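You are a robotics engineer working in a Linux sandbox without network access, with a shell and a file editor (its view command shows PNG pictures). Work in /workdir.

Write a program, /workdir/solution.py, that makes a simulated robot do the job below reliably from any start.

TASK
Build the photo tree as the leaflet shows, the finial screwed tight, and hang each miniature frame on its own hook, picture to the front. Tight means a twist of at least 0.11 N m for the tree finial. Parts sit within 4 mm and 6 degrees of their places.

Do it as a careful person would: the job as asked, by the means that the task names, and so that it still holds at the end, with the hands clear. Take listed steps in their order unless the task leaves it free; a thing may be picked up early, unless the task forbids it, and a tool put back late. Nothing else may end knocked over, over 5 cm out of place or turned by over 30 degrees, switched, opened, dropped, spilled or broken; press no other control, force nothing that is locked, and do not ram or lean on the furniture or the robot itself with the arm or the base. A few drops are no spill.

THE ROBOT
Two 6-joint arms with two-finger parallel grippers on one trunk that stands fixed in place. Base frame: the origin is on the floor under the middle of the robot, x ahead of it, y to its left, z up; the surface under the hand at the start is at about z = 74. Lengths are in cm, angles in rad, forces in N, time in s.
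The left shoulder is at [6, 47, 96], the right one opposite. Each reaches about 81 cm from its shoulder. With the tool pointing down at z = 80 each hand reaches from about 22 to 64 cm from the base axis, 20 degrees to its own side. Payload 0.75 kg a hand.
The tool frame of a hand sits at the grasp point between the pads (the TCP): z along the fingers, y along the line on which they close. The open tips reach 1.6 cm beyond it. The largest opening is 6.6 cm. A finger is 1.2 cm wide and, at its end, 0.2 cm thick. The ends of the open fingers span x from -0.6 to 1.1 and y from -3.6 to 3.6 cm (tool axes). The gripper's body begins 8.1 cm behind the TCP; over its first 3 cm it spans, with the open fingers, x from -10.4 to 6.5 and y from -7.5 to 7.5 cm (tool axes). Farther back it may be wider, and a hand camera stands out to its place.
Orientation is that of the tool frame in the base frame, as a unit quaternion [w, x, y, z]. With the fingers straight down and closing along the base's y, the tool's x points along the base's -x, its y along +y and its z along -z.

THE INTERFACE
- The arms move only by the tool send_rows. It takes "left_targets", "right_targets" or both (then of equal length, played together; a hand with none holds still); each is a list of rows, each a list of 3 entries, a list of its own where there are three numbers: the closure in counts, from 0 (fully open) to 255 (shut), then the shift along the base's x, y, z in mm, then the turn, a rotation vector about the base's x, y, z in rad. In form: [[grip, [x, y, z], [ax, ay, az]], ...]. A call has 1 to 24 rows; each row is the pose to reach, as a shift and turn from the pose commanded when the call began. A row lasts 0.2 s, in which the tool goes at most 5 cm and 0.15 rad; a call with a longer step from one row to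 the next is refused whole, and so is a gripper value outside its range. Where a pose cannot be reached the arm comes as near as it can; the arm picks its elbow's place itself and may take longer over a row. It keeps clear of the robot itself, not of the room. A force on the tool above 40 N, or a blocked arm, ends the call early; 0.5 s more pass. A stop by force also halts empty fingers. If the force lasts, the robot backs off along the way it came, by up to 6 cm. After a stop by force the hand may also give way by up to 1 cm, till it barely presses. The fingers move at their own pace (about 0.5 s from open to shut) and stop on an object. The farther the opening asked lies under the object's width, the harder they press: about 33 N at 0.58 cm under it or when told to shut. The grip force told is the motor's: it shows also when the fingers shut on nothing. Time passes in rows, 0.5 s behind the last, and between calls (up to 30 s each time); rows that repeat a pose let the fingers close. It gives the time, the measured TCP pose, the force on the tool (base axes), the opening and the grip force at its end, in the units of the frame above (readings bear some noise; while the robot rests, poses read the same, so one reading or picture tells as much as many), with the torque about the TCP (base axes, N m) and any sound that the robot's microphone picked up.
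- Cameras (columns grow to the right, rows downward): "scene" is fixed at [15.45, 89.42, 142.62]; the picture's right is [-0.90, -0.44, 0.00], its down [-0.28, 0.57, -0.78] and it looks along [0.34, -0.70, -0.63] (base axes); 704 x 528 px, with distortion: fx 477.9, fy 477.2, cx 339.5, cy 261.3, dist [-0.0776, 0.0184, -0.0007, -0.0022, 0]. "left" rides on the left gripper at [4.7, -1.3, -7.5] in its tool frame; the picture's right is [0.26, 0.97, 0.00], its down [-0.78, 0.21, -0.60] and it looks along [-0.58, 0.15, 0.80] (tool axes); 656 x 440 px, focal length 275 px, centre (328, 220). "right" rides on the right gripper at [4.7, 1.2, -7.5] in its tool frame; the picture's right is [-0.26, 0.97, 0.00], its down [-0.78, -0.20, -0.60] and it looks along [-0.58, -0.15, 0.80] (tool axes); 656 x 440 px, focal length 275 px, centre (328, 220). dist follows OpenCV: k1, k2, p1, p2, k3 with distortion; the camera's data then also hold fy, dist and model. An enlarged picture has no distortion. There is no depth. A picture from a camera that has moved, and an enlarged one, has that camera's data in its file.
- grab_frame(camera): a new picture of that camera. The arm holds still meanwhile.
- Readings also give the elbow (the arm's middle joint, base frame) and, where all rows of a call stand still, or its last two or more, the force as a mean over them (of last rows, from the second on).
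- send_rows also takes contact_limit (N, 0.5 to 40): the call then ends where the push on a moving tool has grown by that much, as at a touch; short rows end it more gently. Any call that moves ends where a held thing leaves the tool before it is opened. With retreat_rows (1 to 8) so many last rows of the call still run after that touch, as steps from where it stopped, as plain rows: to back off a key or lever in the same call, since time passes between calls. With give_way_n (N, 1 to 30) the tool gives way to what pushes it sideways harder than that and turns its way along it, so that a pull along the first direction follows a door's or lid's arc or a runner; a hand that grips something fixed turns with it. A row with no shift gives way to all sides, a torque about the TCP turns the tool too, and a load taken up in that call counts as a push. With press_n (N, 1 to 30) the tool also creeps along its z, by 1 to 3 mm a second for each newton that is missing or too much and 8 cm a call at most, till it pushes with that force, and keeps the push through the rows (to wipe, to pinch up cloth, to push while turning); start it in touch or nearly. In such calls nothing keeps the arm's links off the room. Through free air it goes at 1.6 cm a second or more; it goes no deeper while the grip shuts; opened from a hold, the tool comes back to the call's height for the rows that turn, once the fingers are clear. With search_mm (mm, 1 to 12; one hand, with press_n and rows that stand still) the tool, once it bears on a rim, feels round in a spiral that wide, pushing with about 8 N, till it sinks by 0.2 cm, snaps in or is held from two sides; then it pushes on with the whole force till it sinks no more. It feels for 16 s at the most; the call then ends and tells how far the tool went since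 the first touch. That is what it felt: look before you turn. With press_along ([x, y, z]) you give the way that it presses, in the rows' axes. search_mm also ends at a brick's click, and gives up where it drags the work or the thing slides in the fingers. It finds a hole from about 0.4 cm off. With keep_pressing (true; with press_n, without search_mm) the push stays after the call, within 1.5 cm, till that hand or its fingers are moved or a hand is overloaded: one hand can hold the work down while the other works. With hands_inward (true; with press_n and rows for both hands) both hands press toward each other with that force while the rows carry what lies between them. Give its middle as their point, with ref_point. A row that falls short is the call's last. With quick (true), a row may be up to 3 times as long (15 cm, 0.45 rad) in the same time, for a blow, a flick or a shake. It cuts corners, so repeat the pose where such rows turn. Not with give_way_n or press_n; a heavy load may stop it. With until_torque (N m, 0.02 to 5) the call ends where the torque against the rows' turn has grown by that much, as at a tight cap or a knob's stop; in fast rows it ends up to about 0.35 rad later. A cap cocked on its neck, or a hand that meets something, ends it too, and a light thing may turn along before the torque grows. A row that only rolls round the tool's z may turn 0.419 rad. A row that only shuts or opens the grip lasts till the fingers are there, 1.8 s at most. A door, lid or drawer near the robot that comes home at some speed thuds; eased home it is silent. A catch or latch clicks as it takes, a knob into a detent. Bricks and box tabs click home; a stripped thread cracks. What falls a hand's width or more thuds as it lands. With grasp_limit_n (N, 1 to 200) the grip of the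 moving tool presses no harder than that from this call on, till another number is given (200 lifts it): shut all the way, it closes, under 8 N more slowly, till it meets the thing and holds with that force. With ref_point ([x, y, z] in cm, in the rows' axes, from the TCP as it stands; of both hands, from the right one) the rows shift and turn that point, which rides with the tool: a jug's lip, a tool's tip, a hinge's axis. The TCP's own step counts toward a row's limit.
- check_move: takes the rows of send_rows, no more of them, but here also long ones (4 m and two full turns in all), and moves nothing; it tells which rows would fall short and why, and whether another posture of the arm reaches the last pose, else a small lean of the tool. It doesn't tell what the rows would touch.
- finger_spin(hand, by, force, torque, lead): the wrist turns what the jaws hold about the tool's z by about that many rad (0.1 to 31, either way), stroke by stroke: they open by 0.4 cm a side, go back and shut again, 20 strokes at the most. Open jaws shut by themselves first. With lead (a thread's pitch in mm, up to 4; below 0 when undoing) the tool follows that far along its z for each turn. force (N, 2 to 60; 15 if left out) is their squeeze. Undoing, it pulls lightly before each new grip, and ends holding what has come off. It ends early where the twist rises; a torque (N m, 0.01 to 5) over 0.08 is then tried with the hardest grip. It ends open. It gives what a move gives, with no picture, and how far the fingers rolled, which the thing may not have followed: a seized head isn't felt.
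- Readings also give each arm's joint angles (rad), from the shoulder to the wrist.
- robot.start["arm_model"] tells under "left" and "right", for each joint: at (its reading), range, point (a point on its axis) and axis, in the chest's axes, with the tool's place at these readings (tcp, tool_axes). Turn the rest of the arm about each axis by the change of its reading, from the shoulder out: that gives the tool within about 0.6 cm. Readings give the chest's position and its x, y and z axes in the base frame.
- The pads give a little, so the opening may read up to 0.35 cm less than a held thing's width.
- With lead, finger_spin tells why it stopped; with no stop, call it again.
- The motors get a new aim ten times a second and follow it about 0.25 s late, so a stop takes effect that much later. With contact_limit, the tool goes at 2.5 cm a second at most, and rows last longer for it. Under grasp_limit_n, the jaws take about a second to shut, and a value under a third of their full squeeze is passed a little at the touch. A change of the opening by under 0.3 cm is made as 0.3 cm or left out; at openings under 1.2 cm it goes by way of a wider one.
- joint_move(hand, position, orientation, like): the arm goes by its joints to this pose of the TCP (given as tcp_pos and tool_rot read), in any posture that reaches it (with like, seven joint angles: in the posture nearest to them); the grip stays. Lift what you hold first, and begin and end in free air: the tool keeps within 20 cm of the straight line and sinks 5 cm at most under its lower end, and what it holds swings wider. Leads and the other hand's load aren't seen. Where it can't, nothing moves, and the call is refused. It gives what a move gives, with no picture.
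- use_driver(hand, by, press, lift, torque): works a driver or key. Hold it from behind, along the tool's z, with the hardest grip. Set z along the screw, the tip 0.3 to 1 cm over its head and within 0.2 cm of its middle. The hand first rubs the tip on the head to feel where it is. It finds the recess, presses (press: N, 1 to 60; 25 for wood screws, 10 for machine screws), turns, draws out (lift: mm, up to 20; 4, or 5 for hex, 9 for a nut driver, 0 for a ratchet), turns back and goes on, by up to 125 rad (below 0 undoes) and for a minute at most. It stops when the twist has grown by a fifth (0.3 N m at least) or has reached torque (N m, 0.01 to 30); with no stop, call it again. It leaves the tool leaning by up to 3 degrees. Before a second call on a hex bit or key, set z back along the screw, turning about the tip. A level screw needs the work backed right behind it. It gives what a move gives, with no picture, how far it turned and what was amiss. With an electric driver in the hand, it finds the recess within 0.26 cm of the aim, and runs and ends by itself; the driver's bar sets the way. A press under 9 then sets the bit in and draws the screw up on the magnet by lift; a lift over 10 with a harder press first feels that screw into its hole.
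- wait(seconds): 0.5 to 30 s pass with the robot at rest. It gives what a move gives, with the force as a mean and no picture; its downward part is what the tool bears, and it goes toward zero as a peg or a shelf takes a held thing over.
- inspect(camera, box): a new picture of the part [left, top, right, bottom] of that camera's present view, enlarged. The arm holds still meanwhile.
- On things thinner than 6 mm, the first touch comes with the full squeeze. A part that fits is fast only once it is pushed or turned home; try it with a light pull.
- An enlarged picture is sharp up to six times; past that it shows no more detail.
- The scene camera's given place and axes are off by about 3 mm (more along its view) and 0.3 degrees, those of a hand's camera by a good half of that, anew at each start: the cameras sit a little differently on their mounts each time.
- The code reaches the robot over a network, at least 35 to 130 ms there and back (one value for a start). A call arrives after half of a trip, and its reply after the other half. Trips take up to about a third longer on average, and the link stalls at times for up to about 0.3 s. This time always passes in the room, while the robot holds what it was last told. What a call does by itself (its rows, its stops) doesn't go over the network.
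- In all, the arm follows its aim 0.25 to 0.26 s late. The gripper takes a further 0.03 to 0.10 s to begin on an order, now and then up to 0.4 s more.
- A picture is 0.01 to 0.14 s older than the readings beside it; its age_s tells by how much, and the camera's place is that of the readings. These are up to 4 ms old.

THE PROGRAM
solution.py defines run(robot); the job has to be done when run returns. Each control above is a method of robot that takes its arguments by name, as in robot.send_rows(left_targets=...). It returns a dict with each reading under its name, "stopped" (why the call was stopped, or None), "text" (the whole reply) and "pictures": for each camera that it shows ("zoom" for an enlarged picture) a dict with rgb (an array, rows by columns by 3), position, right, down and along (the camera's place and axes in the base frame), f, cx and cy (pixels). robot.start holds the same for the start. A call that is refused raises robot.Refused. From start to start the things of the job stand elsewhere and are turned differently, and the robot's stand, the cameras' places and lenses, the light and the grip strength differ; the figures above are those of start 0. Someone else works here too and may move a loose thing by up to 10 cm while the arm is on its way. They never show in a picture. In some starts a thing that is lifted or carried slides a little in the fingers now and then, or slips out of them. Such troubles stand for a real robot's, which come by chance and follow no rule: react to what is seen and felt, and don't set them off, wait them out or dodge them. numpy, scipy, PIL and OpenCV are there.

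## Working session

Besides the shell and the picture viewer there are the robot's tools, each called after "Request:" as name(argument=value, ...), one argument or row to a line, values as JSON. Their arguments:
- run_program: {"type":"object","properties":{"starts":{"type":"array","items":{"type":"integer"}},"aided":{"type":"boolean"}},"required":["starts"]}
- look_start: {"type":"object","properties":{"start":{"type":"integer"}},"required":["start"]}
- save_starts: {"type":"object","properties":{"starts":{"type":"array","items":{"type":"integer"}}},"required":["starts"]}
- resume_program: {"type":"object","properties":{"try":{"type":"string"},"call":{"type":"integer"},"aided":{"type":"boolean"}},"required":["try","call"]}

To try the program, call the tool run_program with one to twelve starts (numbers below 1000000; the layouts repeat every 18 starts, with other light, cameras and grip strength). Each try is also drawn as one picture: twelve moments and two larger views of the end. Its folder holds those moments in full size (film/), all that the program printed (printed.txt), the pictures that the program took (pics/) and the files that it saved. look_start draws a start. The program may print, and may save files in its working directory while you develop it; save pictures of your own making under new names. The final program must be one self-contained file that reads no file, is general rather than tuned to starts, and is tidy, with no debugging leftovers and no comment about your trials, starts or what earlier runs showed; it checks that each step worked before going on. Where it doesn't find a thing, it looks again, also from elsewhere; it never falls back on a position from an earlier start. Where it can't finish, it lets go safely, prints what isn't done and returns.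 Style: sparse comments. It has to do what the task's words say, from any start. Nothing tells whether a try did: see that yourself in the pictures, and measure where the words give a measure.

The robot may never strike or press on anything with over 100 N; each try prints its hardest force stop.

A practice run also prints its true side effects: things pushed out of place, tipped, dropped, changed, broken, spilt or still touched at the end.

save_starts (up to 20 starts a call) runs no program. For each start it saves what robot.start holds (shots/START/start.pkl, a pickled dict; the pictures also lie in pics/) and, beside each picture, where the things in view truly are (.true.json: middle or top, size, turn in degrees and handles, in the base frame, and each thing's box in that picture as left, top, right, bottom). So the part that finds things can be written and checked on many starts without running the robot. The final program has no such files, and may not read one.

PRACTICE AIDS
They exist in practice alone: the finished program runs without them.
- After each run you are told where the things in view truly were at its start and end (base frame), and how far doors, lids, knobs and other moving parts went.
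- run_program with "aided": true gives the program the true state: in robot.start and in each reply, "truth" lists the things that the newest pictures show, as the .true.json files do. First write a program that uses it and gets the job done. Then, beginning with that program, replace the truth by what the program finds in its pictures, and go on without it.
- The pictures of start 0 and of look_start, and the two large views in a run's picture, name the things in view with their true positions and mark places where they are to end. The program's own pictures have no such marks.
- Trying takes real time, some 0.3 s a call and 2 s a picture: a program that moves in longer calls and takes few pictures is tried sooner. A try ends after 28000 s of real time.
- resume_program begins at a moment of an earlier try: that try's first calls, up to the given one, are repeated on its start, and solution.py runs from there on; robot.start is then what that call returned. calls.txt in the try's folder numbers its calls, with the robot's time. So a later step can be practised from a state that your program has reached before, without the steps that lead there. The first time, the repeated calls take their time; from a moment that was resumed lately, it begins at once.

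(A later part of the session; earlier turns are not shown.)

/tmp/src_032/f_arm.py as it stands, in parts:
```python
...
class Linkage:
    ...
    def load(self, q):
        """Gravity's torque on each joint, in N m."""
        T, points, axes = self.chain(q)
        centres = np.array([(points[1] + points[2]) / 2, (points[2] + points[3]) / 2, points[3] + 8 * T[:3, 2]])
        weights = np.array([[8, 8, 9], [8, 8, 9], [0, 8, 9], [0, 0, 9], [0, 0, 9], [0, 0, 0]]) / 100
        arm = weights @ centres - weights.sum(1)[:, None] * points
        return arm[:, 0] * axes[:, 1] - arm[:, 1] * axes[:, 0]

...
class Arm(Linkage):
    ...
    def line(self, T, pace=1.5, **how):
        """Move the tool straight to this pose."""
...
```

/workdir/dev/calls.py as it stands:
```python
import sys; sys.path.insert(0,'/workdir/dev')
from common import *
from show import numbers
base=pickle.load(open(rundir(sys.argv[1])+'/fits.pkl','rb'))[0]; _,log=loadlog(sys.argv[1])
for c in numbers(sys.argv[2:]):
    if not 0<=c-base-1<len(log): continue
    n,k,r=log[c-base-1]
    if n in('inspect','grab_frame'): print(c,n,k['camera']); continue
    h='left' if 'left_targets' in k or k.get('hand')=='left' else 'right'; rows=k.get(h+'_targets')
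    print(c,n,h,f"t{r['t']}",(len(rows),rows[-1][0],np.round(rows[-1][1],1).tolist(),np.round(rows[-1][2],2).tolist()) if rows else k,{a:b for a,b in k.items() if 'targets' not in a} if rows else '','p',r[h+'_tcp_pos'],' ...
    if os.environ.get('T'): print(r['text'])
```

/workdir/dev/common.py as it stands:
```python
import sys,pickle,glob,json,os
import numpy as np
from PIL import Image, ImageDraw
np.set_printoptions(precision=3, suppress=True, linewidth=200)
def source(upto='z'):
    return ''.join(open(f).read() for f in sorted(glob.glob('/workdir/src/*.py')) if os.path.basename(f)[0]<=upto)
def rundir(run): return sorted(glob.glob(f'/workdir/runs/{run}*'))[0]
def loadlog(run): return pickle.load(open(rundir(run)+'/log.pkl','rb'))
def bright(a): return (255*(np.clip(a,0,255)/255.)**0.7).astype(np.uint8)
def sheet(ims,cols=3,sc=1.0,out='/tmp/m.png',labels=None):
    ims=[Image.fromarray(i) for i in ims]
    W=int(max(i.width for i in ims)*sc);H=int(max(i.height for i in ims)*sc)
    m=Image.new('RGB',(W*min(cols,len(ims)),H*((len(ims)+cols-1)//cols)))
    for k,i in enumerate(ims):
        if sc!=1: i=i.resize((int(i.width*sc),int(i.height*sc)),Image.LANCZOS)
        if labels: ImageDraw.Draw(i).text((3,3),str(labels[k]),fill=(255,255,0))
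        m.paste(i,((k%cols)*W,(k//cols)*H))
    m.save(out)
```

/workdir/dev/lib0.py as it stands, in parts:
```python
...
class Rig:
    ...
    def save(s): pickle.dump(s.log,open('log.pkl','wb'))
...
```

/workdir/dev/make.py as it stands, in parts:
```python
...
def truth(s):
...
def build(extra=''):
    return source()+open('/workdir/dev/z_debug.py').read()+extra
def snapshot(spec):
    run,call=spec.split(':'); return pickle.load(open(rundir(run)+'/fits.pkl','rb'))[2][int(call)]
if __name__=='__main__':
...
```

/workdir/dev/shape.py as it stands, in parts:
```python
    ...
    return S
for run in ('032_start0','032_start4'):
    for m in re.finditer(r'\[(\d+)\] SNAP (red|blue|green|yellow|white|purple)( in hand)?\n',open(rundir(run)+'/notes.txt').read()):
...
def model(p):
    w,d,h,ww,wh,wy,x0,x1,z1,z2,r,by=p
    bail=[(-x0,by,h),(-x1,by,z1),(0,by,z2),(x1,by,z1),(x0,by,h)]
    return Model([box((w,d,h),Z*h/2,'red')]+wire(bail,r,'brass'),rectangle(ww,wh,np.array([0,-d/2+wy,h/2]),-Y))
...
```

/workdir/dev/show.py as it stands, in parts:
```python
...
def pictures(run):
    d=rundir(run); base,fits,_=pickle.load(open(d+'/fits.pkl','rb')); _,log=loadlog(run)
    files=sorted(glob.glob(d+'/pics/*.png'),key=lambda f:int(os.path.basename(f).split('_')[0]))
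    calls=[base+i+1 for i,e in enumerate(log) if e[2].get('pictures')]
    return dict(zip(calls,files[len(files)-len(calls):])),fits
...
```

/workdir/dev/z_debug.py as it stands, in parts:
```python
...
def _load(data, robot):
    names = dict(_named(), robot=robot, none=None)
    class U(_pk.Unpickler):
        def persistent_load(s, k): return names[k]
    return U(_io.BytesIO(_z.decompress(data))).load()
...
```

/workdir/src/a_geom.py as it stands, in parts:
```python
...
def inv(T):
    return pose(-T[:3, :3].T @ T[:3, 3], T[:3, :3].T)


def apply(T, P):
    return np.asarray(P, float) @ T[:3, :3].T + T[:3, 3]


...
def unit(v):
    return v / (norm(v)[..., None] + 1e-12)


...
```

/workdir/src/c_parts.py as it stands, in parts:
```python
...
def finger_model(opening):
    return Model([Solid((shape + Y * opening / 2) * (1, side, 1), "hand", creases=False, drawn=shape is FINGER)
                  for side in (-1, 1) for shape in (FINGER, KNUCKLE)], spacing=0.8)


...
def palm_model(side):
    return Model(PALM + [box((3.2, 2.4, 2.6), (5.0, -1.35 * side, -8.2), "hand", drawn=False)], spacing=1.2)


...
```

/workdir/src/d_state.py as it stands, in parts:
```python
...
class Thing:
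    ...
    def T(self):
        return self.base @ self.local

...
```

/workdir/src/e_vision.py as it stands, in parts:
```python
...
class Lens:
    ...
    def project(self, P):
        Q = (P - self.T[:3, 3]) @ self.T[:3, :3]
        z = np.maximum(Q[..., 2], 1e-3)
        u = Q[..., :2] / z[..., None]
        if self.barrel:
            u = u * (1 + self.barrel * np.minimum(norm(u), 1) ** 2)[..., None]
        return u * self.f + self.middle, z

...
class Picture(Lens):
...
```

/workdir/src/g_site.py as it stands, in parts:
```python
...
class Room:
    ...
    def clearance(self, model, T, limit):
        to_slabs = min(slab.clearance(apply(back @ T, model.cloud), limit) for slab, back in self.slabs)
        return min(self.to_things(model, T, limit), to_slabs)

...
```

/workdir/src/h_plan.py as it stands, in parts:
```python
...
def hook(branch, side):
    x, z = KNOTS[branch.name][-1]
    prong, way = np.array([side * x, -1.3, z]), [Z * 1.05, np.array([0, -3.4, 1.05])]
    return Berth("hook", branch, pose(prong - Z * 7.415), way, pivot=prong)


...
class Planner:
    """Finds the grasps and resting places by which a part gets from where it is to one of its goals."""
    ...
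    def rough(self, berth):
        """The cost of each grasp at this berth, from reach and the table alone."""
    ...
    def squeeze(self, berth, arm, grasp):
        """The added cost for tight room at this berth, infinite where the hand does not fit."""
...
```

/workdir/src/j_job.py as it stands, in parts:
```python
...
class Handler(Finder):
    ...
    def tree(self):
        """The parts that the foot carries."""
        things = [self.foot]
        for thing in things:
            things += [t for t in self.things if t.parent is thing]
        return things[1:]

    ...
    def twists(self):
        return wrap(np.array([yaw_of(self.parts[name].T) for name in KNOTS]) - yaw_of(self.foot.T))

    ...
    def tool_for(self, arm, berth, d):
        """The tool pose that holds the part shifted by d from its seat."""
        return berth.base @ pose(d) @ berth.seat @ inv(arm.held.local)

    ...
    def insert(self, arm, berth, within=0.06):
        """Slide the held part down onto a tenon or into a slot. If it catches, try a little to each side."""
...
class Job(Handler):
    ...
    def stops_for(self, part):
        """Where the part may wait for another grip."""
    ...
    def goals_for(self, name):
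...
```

View /tmp/m.png

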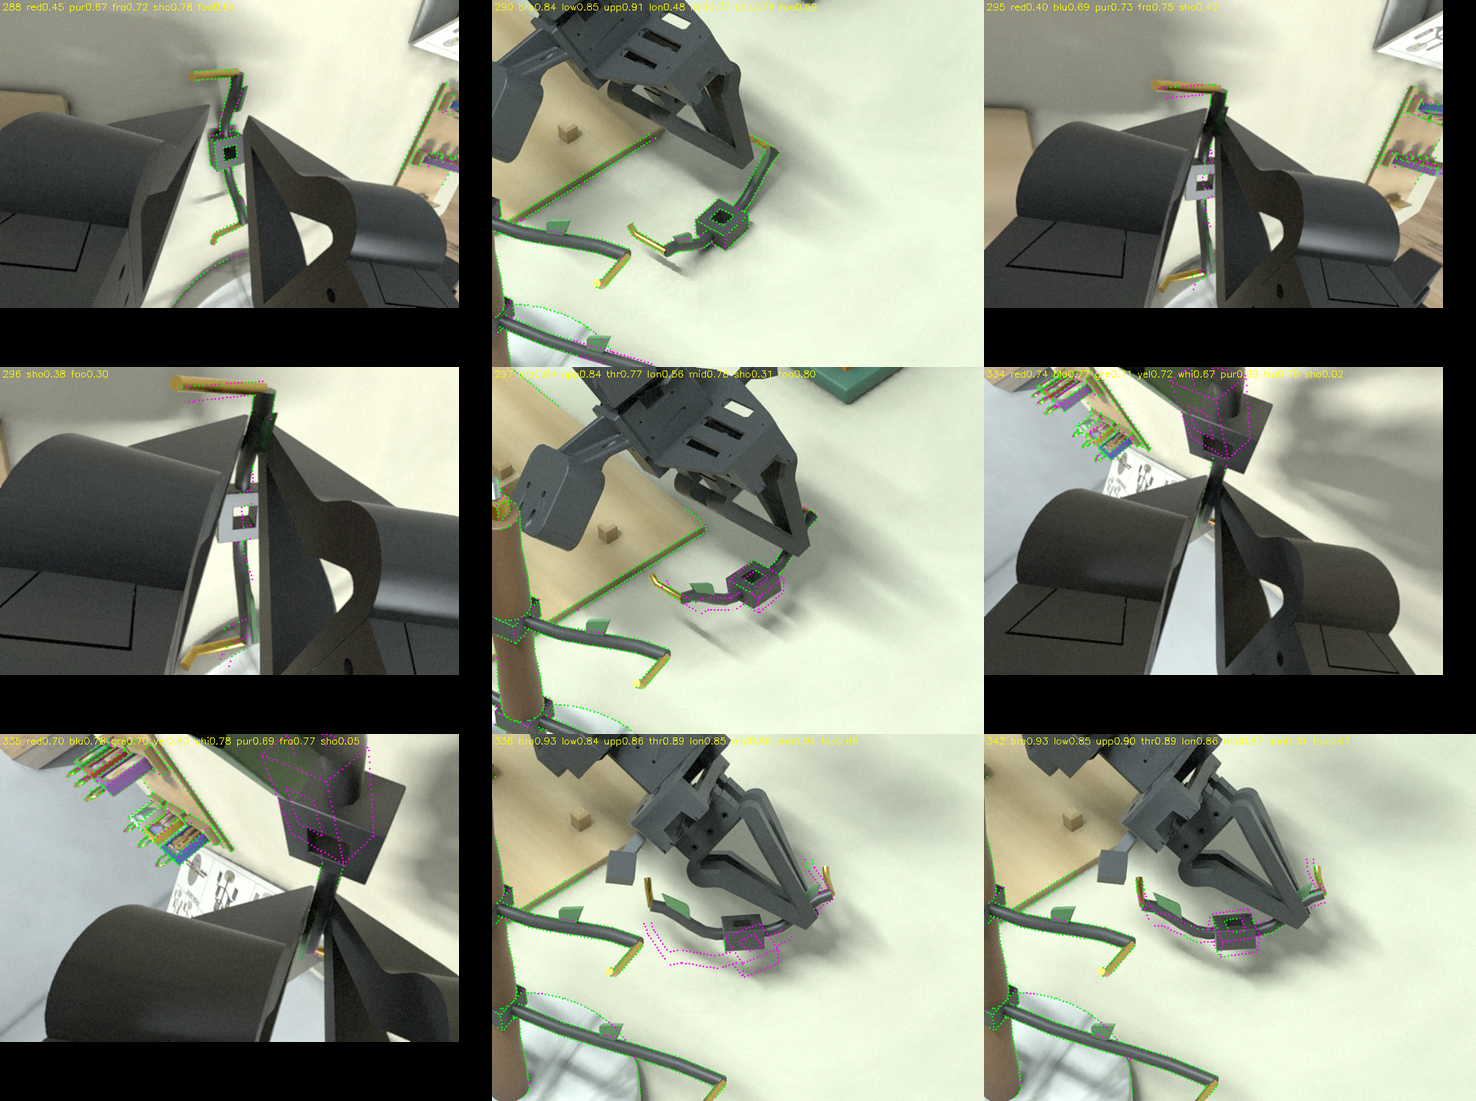

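```bash
cd /workdir; for f in runs/0{27,28,29,30,31,32,33}_*/notes.txt; do grep -B6 "ASTRAY.*left the tool" $f | grep -E "ASTRAY|plan|gripped|in hand|SNAP|drag" | cut -c1-100 | sed "s|^|$(echo $f | cut -d/ -f2) |"; done; grep -E "plan short" runs/033_start2/notes.txt runs/033_start13/notes.txt runs/032_start3/notes.txt | cut -c1-150
```

```text
032_start4 [242] gripped threaded trunk 0.78 0.9 [-0.3  0.1 -1.   0.1  0.3  0. ]
032_start4 [246] in hand threaded trunk 0.80 [-1.7  1.   0.6  0.4 -0.8 -0.1]
032_start4 [246] SNAP threaded trunk in hand
032_start4 [246] plan threaded trunk left goal [-0.    1.    0.01  0.57  0.01 -0.82] 0.3
032_start4 [247] ASTRAY [ 0.41 -0.16 -0.25 -0.71  0.02  1.31] [ 0.41  0.39  1.77  1.12  0.93 -2.05] stopped in 
032_start5 [379] gripped finial 2.43 2.56 [ 0.1 -0.9  0.3 -0.2  0.1 -0.1]
032_start5 [380] ASTRAY [ 0.   -0.02 -0.01 -0.    0.01  0.  ] [ 0.35  0.45  1.88 -0.    0.85  0.09] stopped in 
033_start12 [84] gripped foot 0.87 0.9 [ 0.9 -0.5 -0.2 -0.1  0.   0.1]
033_start12 [85] ASTRAY [ 0.16 -0.13  0.24 -0.02  0.13  0.35] [ 0.92  0.95  1.19 -0.93  0.85 -1.52] stopped in r
033_start13 [59] gripped foot 0.87 0.9 [-0.1 -0.8  0.6  0.  -0.  -0.1]
033_start13 [61] drag [ 9.9 -4.5 -1.6 -0.5 -0.4 -1. ] [2.3, -2.7, 1.7] 0.87
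033_start13 [62] drag [ 5.2 -2.2 -1.7 -0.6 -0.7 -0.3] [13.2, 16.0, -5.8] 0.86
033_start13 [63] ASTRAY [ 0.   -0.03  0.02  0.   -0.01  0.  ] [ 1.19  0.95  1.08 -0.6   0.93  1.3 ] stopped in r
033_start16 [751] SNAP trouble
033_start16 [753] SNAP red
033_start16 [753] plan red left goal [-1.   -0.04 -0.04 -0.01  0.8  -0.6 ] 0.4
033_start16 [754] ASTRAY [ 0.06 -0.01  0.51 -0.44 -0.06  0.7 ] [ 1.23  0.35  1.67 -0.66  1.08  1.77] stopped in 
runs/033_start2/notes.txt:[281] plan short left goal [ 0.3   0.87  0.4  -0.22  0.47 -0.85] 5.4
runs/033_start2/notes.txt:[305] plan short left ('table', array([51.2,  0.8, 74. ])) [ 0.27  0.87  0.41 -0.42  0.49 -0.76] 15.0
runs/033_start2/notes.txt:[319] plan short left goal [-0.43 -0.71 -0.56 -0.43  0.71 -0.56] 7.9
runs/033_start13/notes.txt:[425] plan short left ('table', array([52. , 13.2, 75. ])) [-0.59 -0.26 -0.77  0.16 -0.97  0.21] 14.3
runs/033_start13/notes.txt:[447] plan short left ('table', array([60.4,  9.6, 75. ])) [-0.61  0.   -0.79 -0.   -1.   -0.  ] 17.4
runs/033_start13/notes.txt:[463] plan short left ('table', array([60.4,  9.6, 75. ])) [-0.6   0.05 -0.8  -0.02 -1.   -0.04] 14.6
runs/033_start13/notes.txt:[477] plan short left goal [-0.59 -0.26 -0.77  0.42 -0.91 -0.02] 6.5
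runs/033_start13/notes.txt:[491] plan short left goal [-0.6  -0.21 -0.78  0.38 -0.92 -0.04] 4.1
runs/032_start3/notes.txt:[254] plan short left goal [ 0.    1.    0.    0.17  0.   -0.98] 1.6
runs/032_start3/notes.txt:[274] plan short left goal [ 0.    1.    0.    0.34  0.   -0.94] 2.8
runs/032_start3/notes.txt:[285] plan short left goal [-0.    1.   -0.01  0.36 -0.01 -0.93] 0.4
```

```bash
cd /workdir; cat dev/fake.py | head -80; python3 - <<'E'
import sys; sys.path.insert(0,'/workdir/dev')
from make import *
for L in range(18):
    t=truth(L); print(L,' | '.join(f"{n[:6]} {v['centre'][0]:.0f},{v['centre'][1]:.0f},{v['centre'][2]:.1f} y{v['yaw']:.0f} t{v['tilt']:.0f}" for n,v in t.items() if any(k in n for k in('short','finial','foot')) and 'hook' not in n))
E
```

```text
# an ideal robot without pictures, for trying plans offline
import sys,time; sys.path.insert(0,'/workdir/dev')
from make import *
exec(build()); TRUTH={s:truth(s) for s in range(18)}; _VERBOSE=len(sys.argv)==2; snap=lambda *a:0
class Fake:
    class Refused(Exception): pass
    def __init__(s,st):
        s.start=pickle.load(open(f'/workdir/shots/{st}/start.pkl','rb')); s.start['_layout']=st%18; s.r=dict(s.start); s.rows=0; s.calls=0
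    def send_rows(s,left_targets=None,right_targets=None,**k):
        h='left' if left_targets else 'right'; rows=left_targets or right_targets; a=getattr(s.job,h); assert len(rows)<=24
        last=np.zeros(6); s.calls+=1; s.rows+=len(rows)
        for r in rows:
            d=np.r_[np.array(r[1])/10,r[2]]; assert norm((d-last)[:3])<5 and norm(rotvec(rot(d[3:])@rot(last[3:]).T))<0.15; last=d
        aim=s.aims[-1]; sag,band=a.play(a.q); q=a.q
        for _ in range(3): sag,band=a.play(q); q=np.clip(a.q,aim+sag-0.85*band,aim+sag+0.85*band)
        T=a.chain(q)[0]; s.r=dict(s.r); s.r[h+'_joint angles']=np.insert(q,2,0); s.r[h+'_tcp_pos']=T[:3,3]; s.r[h+'_tool_rot']=np.roll(Rotation.from_matrix(T[:3,:3]).as_quat(),1)
        s.r[h+'_grip_width']=max(np.interp(rows[-1][0],COUNTS[1][::-1],COUNTS[0][::-1]),s.width if rows[-1][0]==255 else 0); s.r['stopped']=None; s.r['text']=''; s.r[h+'_ft_torque']=[0,0,0.3]
        return s.r
    def joint_move(s,hand,like,**k): s.aims=[np.delete(like,2)]; return s.send_rows(**{hand+'_targets':[[getattr(s.job,hand).count,[0,0,0],[0,0,0]]]})
    def finger_spin(s,**k): s.r["text"]=""; return s.r
_send=Arm.send
def send(a,aims,**k): a.robot.aims=aims; _send(a,aims,**k)
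Arm.send=send
class Good:
    match=np.ones(30); P=match
class Dry(Job):
    def look(s,*a,**k): return {t:Good for t in s.things}
    def gaze(s,*a,**k): return None
    def grip(s,arm,part,grasp,*a,**k): s.robot.width=grasp.width; Job.grip(s,arm,part,grasp,*a,**k)
    def survey(s):
        t=TRUTH[s.robot.start['_layout']]; z=np.zeros(6)
        def at(k,m,tilt=0):
            R=turn(Z,t[k]['yaw'])@turn(X,tilt); return pose(np.array(t[k]['centre'])-R[:3,:3]@m.centre,R)
        k=at('threaded trunk piece',THREADED_TRUNK)@inv(shift(*TRUNK_SPOTS['threaded trunk'],BOARD_TOP)); k[2,3]=TABLE; s.place(s.branch_board,None,k,z)
        k=at('red miniature frame',FRAMES['red'])@inv(shift(*HOLDERS[1],BOARD_TOP)); k[2,3]=TABLE; s.place(s.frame_board,None,k,z)
        for n,a in TRUNK_SPOTS.items(): s.place(s.parts[n],s.branch_board,shift(*a,BOARD_TOP),z)
        for n,a in zip(("purple","red","green","blue","yellow","white","plate"),[*HOLDERS,PLATE_SPOT]): s.place(s.parts[n],s.frame_board,shift(*a,BOARD_TOP),z)
        for n,k in (('foot','tree foot'),('finial','tree finial'),*[(n,n+' branch') for n in KNOTS]):
            tilt=t[k]['tilt']; s.place(s.parts[n],None,at(k,s.parts[n].model,-113 if tilt==113 else tilt),z)
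        s.table.local[:2,3]=s.foot.T[:2,3]-(25,0)
def dry(st):
    _NOTES.clear(); r=Fake(st); r.job=Dry(r); t=time.time()
    try: r.job.build()
    except Trouble as e: print('TROUBLE',st,repr(e))
    print(st,np.round(r.job.foot.T[:2,3],1),[l.split('plan ')[1][:32]+l[-5:] for l in _NOTES if ' plan ' in l and ('goal' not in l or float(l.split()[-1])>4)][::2],'calls',r.calls,'rows',r.rows,'cpu',round(time.time()-t))
    return r.job
if __name__=='__main__':
    for st in sys.argv[1:]: dry(int(st))
0 short  71,34,75.7 y53 t0 | tree f 42,22,75.6 y24 t140 | tree f 55,7,75.8 y-90 t0
1 short  50,19,75.7 y-167 t0 | tree f 33,40,76.1 y-61 t0 | tree f 45,7,75.8 y-90 t0
2 short  55,6,75.7 y-174 t0 | tree f 36,23,76.1 y-116 t0 | tree f 50,-8,75.8 y-90 t0
3 short  62,39,75.7 y-20 t0 | tree f 35,45,76.1 y-119 t0 | tree f 50,12,75.8 y-90 t0
4 short  48,24,77.5 y-6 t0 | tree f 28,22,76.1 y52 t0 | tree f 45,-8,75.8 y-90 t0
5 short  65,16,75.7 y45 t0 | tree f 43,33,76.1 y168 t0 | tree f 50,2,75.8 y-90 t0
6 short  69,12,75.7 y97 t0 | tree f 40,20,76.1 y14 t0 | tree f 55,-3,75.8 y-90 t0
7 short  61,33,76.3 y174 t0 | tree f 37,24,76.1 y51 t0 | tree f 50,2,75.8 y-90 t0
8 short  62,24,75.7 y39 t0 | tree f 34,34,76.1 y-176 t0 | tree f 45,7,75.8 y-90 t0
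9 short  54,27,77.5 y-11 t0 | tree f 34,25,76.1 y93 t0 | tree f 50,-3,75.8 y-90 t0
10 short  57,22,75.7 y169 t0 | tree f 36,22,75.5 y67 t0 | tree f 50,2,75.8 y-90 t0
11 short  61,20,75.7 y-78 t0 | tree f 51,15,75.5 y-173 t0 | tree f 50,-3,75.8 y-90 t0
12 short  71,28,75.7 y-64 t0 | tree f 46,34,76.1 y-36 t0 | tree f 60,7,75.8 y-90 t0
13 short  68,21,75.0 y80 t61 | tree f 41,21,76.1 y-152 t0 | tree f 55,-8,75.8 y-90 t0
14 short  64,23,77.5 y-11 t0 | tree f 49,25,76.1 y-147 t0 | tree f 60,-3,75.8 y-90 t0
15 short  68,18,75.7 y-17 t0 | tree f 43,20,76.1 y-117 t0 | tree f 55,-8,75.8 y-90 t0
16 short  59,35,75.8 y89 t7 | tree f 31,38,76.1 y107 t0 | tree f 45,12,75.8 y-90 t0
17 short  50,29,76.2 y167 t113 | tree f 30,27,76.1 y-48 t0 | tree f 45,7,75.8 y-90 t0
```

```bash
cd /workdir; grep -E "left (short|middle|long)|SNAP (plate|upper trunk|threaded trunk)$" runs/032_start0/notes.txt; cat > dev/leaf.py <<'E'
import sys; sys.path.insert(0,'/workdir/dev')
from make import *
from show import pictures
import types
exec(build())
def pic(run,call,job):
    files,fits=pictures(run); _,log=loadlog(run); base=pickle.load(open(rundir(run)+'/fits.pkl','rb'))[0]
    shot=dict(list(log[call-1-base][2]['pictures'].values())[0]); shot['rgb']=np.array(Image.open(files[call]).convert('RGB'))
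    name=fits[call][1]; eye=job.scene if name=='scene' else getattr(job,name).camera
    return Picture(shot,eye,[])
if __name__=='__main__':
    run='032_start0'; ims=[]
    for name,call in zip(sys.argv[1::2],map(int,sys.argv[2::2])):
        job=_load(snapshot(f'{run}:{call}'),types.SimpleNamespace()); p=pic(run,call,job); T=job.parts[name].T
        x,z=np.meshgrid(np.arange(-15,15,0.02),np.arange(4.5,-0.5,-0.02)); u=p.project(apply(T,np.stack([x,0*x,z],-1)))[0].astype(np.float32)
        im=cv2.remap(p.rgb,u,None,cv2.INTER_LINEAR); im=(255*(im/im.max())**0.7).astype(np.uint8)
        for k in range(-15,15): cv2.line(im,((k+15)*50,0),((k+15)*50,250),(255,0,0),1); cv2.putText(im,str(k),((k+15)*50+2,12),0,0.4,(255,0,0))
        for k in range(5): cv2.line(im,(0,225-50*k),(1500,225-50*k),(0,0,255),1)
        print(name,unit(apply(inv(T),p.T[:3,3]))); ims.append(im)
    Image.fromarray(np.vstack(ims)).save('/tmp/m.png')
E
```

```text
[149] left long 0.72 [ 0.   0.4 -0.   0.1 -0.5 -0.1]
[149] SNAP upper trunk
[230] left middle 0.62 [-0.1  0.4 -0.3  0.4 -1.  -0.1]
[230] SNAP threaded trunk
[319] left short 0.68 [-0.1  0.3  0.2  0.4 -0.7  0.7]
[319] SNAP plate
```

```bash
cd /workdir; python3 dev/leaf.py long 149 middle 230 short 319
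```

```text
long [-0.81  0.05  0.59]
middle [-0.84  0.07  0.54]
short [-0.87  0.08  0.48]
```

View /tmp/m.png

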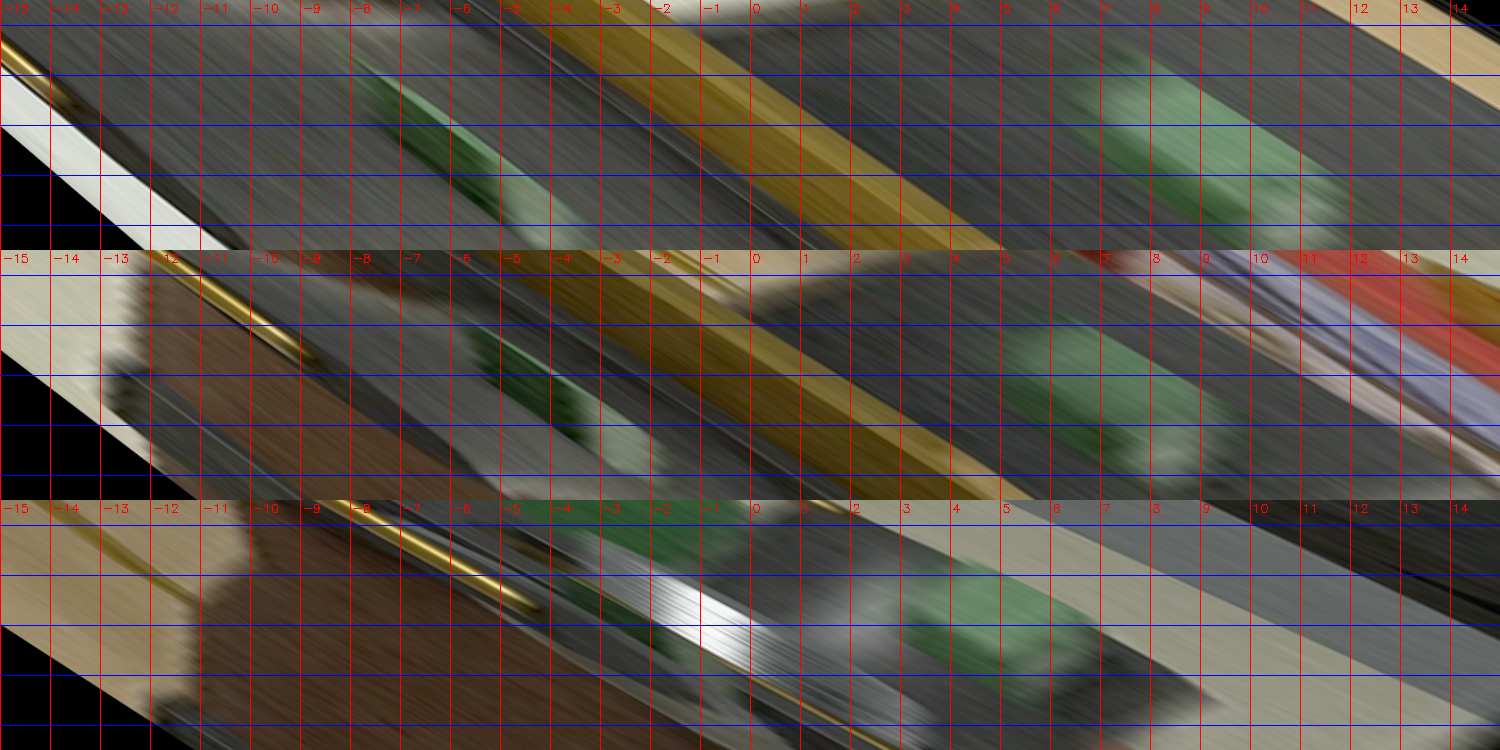

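```bash
cd /workdir; python3 dev/leaf.py $(grep -E "SNAP (long|middle|short) in hand" runs/032_start0/notes.txt | sed -E 's/\[([0-9]+)\] SNAP ([a-z]+) in hand/\2 \1/')
```

```text
long [0.54 0.26 0.8 ]
middle [-0.42  0.53  0.73]
short [0.09 0.74 0.66]
```

View /tmp/m.png

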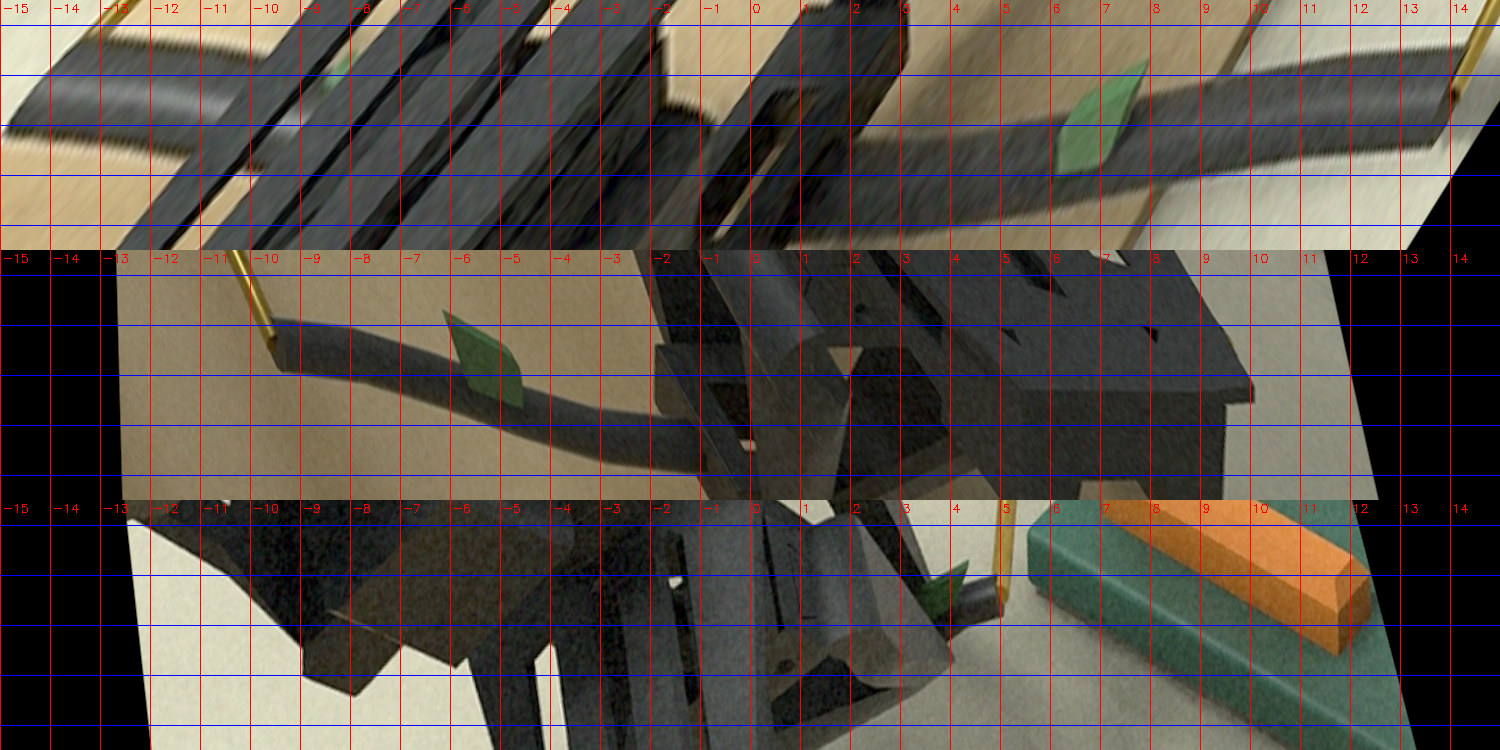

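```bash
cd /workdir; awk -F'[][]' '$2>=575 && $2<=616' runs/033_start1/notes.txt | cut -c1-190 | head -30; C=3 S=0.7 python3 dev/show.py 033_start1 596-609
```

```text
[580] confirm red 0.76 [ 0.2  0.6 -0. ]
[585] confirm red 0.76 [ 0.  0. -0.]
[588] gripped red 5.1 5.2 [ 0.4  0.8  0.2  0.3  0.2 -0.1]
[592] in hand red 0.64 [-0.8  1.  -0.3  0.7 -0.3 -0.4]
[592] SNAP red in hand
[592] plan red right ('hook', array([38.3, -2.9, 85. ])) [-1.    0.    0.02 -0.01  0.66 -0.75] 5.1
[597] measure 0.70 0.84 [  0.7 -34.1  12.    0.2  -0.1  -0.1] slid [-0.1  0.1  0.2 -0.1 -0.1 -0. ] doubt 0.043
[600] measure 0.72 0.89 [  0.6 -25.8   9.4   0.3  -0.1   0. ] slid [-0.1  0.   0.  -0.1 -0.2 -0.2] doubt 0.046
[602] measure 0.80 0.92 [ 1.  -1.3 11.3 -0.7  0.2  0.1] slid [ 0.4  0.1 -0.3 -0.2  0.5 -0.1] doubt 0.098
[605] WEAK [('middle', array([0.22]))]
[607] measure 0.79 0.66 [-4.3  3.6  6.2  0.3 -0.3  2. ] slid [-0.3 -0.1  0.3 -0.  -0.2 -0.1] doubt 0.107
[609] TROUBLE Trouble('the red frame misses its hook') 
[609] SNAP trouble
[610] review {'short': '0.44', 'finia': '0.25'}
[611] review {'finia': '0.27'}
[612] RELOCATE finial
[613] candidate finial [37.4  7.2 99. ] 0.70 scene
[616] rests ['8:0.32', '84:0.45', '73:0.46', '139:0.38', '176:0.28', '30:0.61', '1:0.71b', '1:0.72b'] 2
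[616] pinned finial [ 37.2   6.7 100.1] -82 1 [0.76, 0.61]
[616] SNAP red
[616] TROUBLE Trouble('no way to handle the red') 
[616] SNAP trouble
```

View /tmp/m.png

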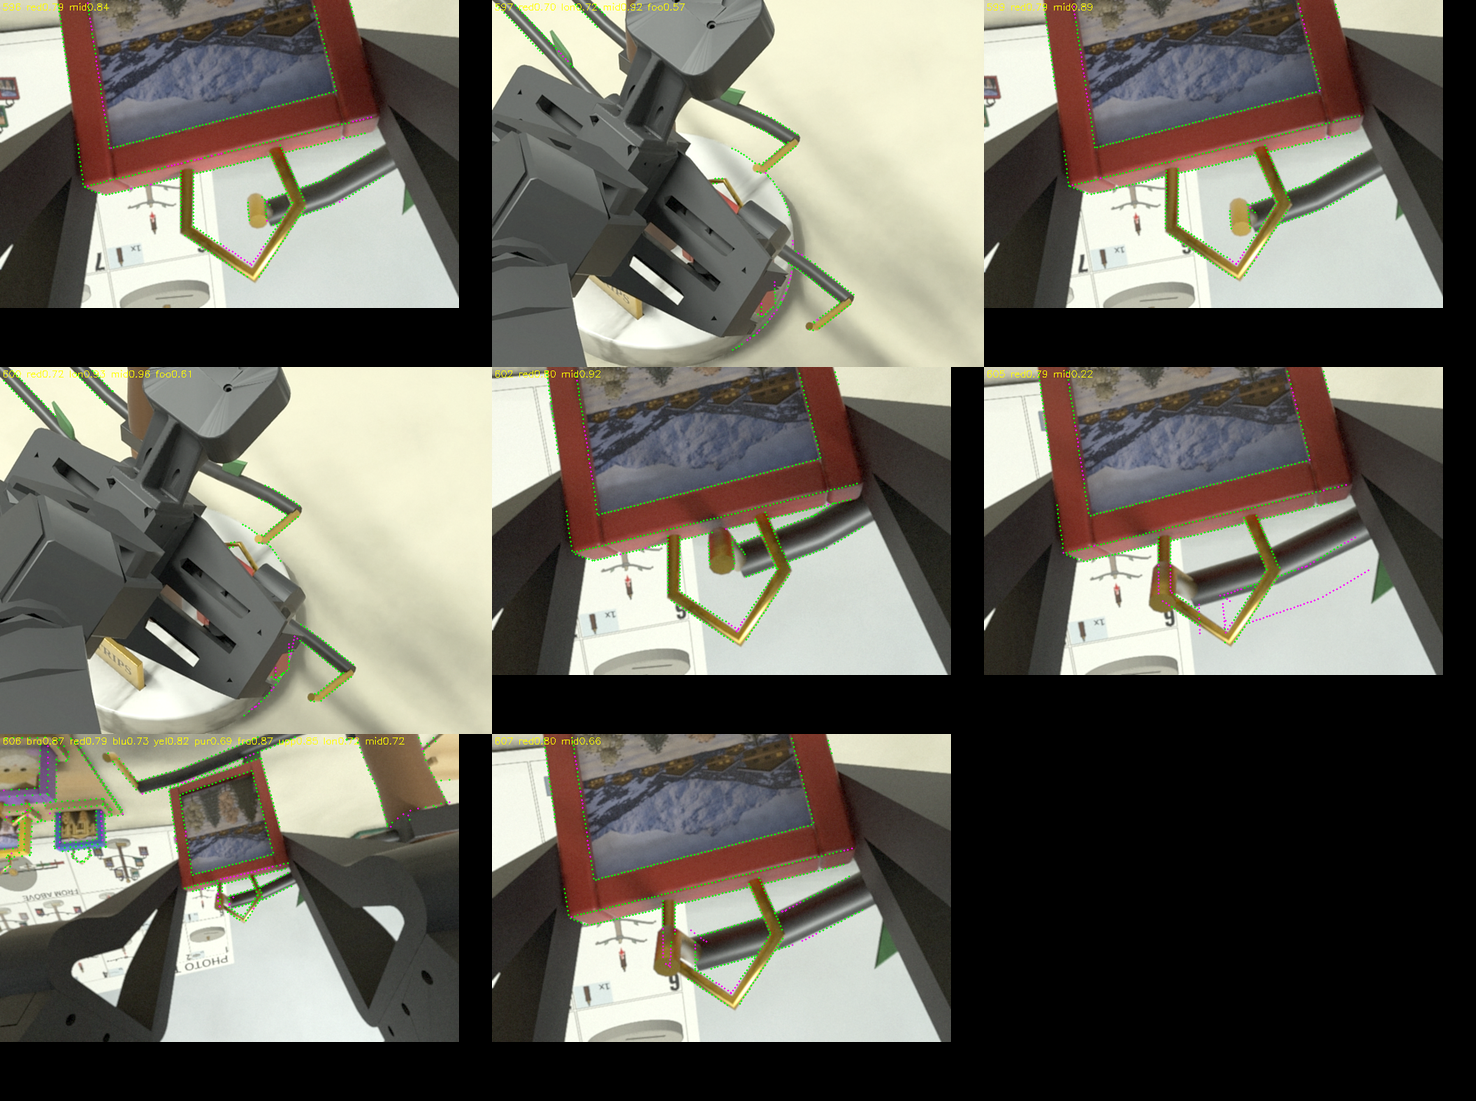

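```bash
cd /workdir; grep -hE "plan (red|green|white|blue|yellow|purple|plate|finial)" runs/032_start{0,4}/notes.txt runs/033_start{9,13}/notes.txt | cut -c1-120 | awk 'NR%2==1' | head -50; cat > /tmp/a.py <<'E'
import sys; sys.path.insert(0,'/workdir/dev')
from make import *
import types
exec(build())
job=_load(snapshot('033_start1:592'),types.SimpleNamespace()); arm=job.right; b=hook(job.parts['middle'],1)
for d in (b.shifts[1],b.shifts[0],Z*0.15):
    T=job.tool_for(arm,b,d)
    for t in job.tree():
        c=[m.clearance(apply(inv(T)@t.T,t.model.cloud),3) for m in (finger_model(5.1),palm_model(-1))]
        if min(c)<2: print(d,t.name,np.round(c,2))
print(inv(job.foot.T)@job.parts['finial'].T)
E
python3 /tmp/a.py; python3 dev/calls.py 033_start1 600 606 2>&1 | cut -c1-220 | head -12
```

```text
[319] plan plate right goal [-1.    0.    0.    0.    0.74 -0.67] 1.5
[377] plan finial left ('table', array([49. , 20.9, 74.8])) [-1.    0.06  0.   -0.06 -0.99  0.1 ] 18.7
[405] plan finial left goal [ 0.86  0.51  0.    0.25 -0.43 -0.87] 5.6
[595] plan red right ('hook', array([41.4, -0.9, 85. ])) [-1.    0.    0.    0.    0.67 -0.74] 5.4
[633] plan red left goal [-1.    0.    0.    0.    0.67 -0.74] 1.1
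[680] plan blue right goal [ 1.    0.    0.    0.    0.59 -0.81] 1.1
[724] plan green right goal [-1.    0.    0.    0.    0.91 -0.41] 2.4
[766] plan yellow right goal [-1.    0.    0.    0.    0.67 -0.74] 1.6
[802] plan white right goal [-1.    0.    0.    0.    0.87 -0.5 ] 2.3
[846] plan purple right goal [-1.    0.    0.    0.    0.87 -0.5 ] 2.4
[341] plan plate right goal [-1.    0.    0.    0.    0.67 -0.74] 3.5
[402] plan finial left goal [ 0.5   0.87  0.    0.27 -0.15 -0.95] 1.7
[604] plan red right ('hook', array([37.8, -4.3, 85. ])) [-1.    0.    0.    0.    0.67 -0.74] 5.8
[638] plan red left goal [-1.    0.    0.    0.    0.67 -0.74] 1.0
[679] plan blue right goal [ 1.    0.    0.    0.    0.67 -0.74] 2.7
[715] plan green right goal [-1.    0.    0.    0.    0.81 -0.59] 2.3
[756] plan yellow right goal [-1.    0.    0.    0.    0.74 -0.67] 2.4
[791] plan white right goal [-1.    0.    0.    0.    0.87 -0.5 ] 2.2
[837] plan purple right goal [-1.    0.    0.    0.    0.87 -0.5 ] 2.5
[300] plan plate right goal [-1.    0.    0.    0.    0.67 -0.74] 2.3
[391] plan plate right goal [-1.    0.03 -0.02  0.03  0.66 -0.75] 2.8
[439] plan finial left goal [-0.87  0.5  -0.   -0.   -0.01 -1.  ] 1.2
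[640] plan red right ('hook', array([37.3, -5.3, 84.9])) [-1.    0.01  0.    0.    0.67 -0.74] 5.1
[678] plan red left goal [-1.   -0.   -0.02  0.01  0.67 -0.74] 0.3
[711] plan blue right goal [ 1.    0.   -0.   -0.    0.56 -0.83] 1.8
[746] plan green right goal [-1.    0.01  0.    0.01  0.86 -0.5 ] 1.4
[786] plan yellow right goal [-1.    0.   -0.01  0.01  0.66 -0.75] 1.0
[818] plan white right goal [-1.    0.01  0.01  0.01  0.73 -0.68] 0.7
[535] plan plate right goal [-1.   -0.01  0.   -0.01  0.68 -0.73] 1.6
[574] plan finial left goal [-0.86  0.51 -0.    0.   -0.01 -1.  ] 0.4
[774] plan red right ('hook', array([37.9, -4.2, 85.1])) [-1.    0.01  0.02 -0.    0.81 -0.58] 5.6
[822] plan red left goal [-1.    0.   -0.    0.    0.74 -0.67] 0.6
[859] plan blue right goal [ 1.   -0.    0.    0.    0.66 -0.75] 0.5
[886] plan blue right goal [-1.    0.01  0.02 -0.01  0.68 -0.73] 0.5
[917] plan green right goal [-1.    0.01  0.    0.    0.87 -0.5 ] 2.0
[957] plan yellow right goal [-1.    0.02  0.    0.01  0.81 -0.58] 0.5
[991] plan white right goal [-1.    0.02 -0.01  0.02  0.87 -0.49] 1.7
[1030] plan purple right goal [-1.    0.    0.01  0.    0.86 -0.51] 1.5
[0.   0.   1.05] middle [0.72 3.  ]
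[0.   0.   1.05] short [1.55 1.85]
[0.   0.   0.15] middle [1.02 3.  ]
[[ 1.   -0.02 -0.02  0.03]
 [ 0.02  1.    0.03  0.3 ]
 [ 0.02 -0.03  1.   24.47]
 [ 0.    0.    0.    1.  ]]
600 inspect scene
606 grab_frame right
```

```bash
cd /workdir; cat > /tmp/a.py <<'E'
import sys; sys.path.insert(0,'/workdir/dev')
from make import *
import types
exec(build())
job=_load(snapshot('033_start1:616'),types.SimpleNamespace()); arm=job.right; part=job.parts['red']
print(np.round(inv(job.foot.T)@job.parts['finial'].T,2),job.twists())
P=Planner(job,part,arm)
for b in job.goals_for('red')+job.stops_for(part):
    c=P.rough(b); left=[i for i in np.flatnonzero(np.isfinite(c)) if P.options[i][0] is job.left]
    print(b.kind,np.round(b.T[:3,3],1),'held',c[-1],P.squeeze(b,*P.options[-1]) if np.isfinite(c[-1]) else '', 'left',len(left),sum(np.isfinite(P.squeeze(b,*P.options[i])) for i in left))
E
python3 /tmp/a.py
```

```text
[[ 1.    0.08 -0.   -0.09]
 [-0.08  1.    0.01  0.05]
 [ 0.   -0.01  1.   24.57]
 [ 0.    0.    0.    1.  ]] [-3.11 -1.37 -1.38]
hook [33.7 20.1 77.9] held inf  left 102 16
hook [33.7 20.1 77.9] held inf  left 102 16
hook [38.2 -7.5 77.1] held 0.3296497662764537 0.0 left 0 0
hook [34.3 15.4 85.4] held inf  left 115 0
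hook [37.9 -3.3 84.5] held 0.27234912531649147 0.0 left 53 0
hook [35.2 11.1 92.5] held 1.59790111563035 inf left 107 0
hook [37.1  1.2 92.6] held 0.23382062044392757 1.9955005142438766 left 78 0
peg [ 42.3 -26.6  74.6] held 0.7902515311672826 0.0 left 0 0
peg [ 42.3 -26.6  74.6] held 1.245170212484788 inf left 0 0
```

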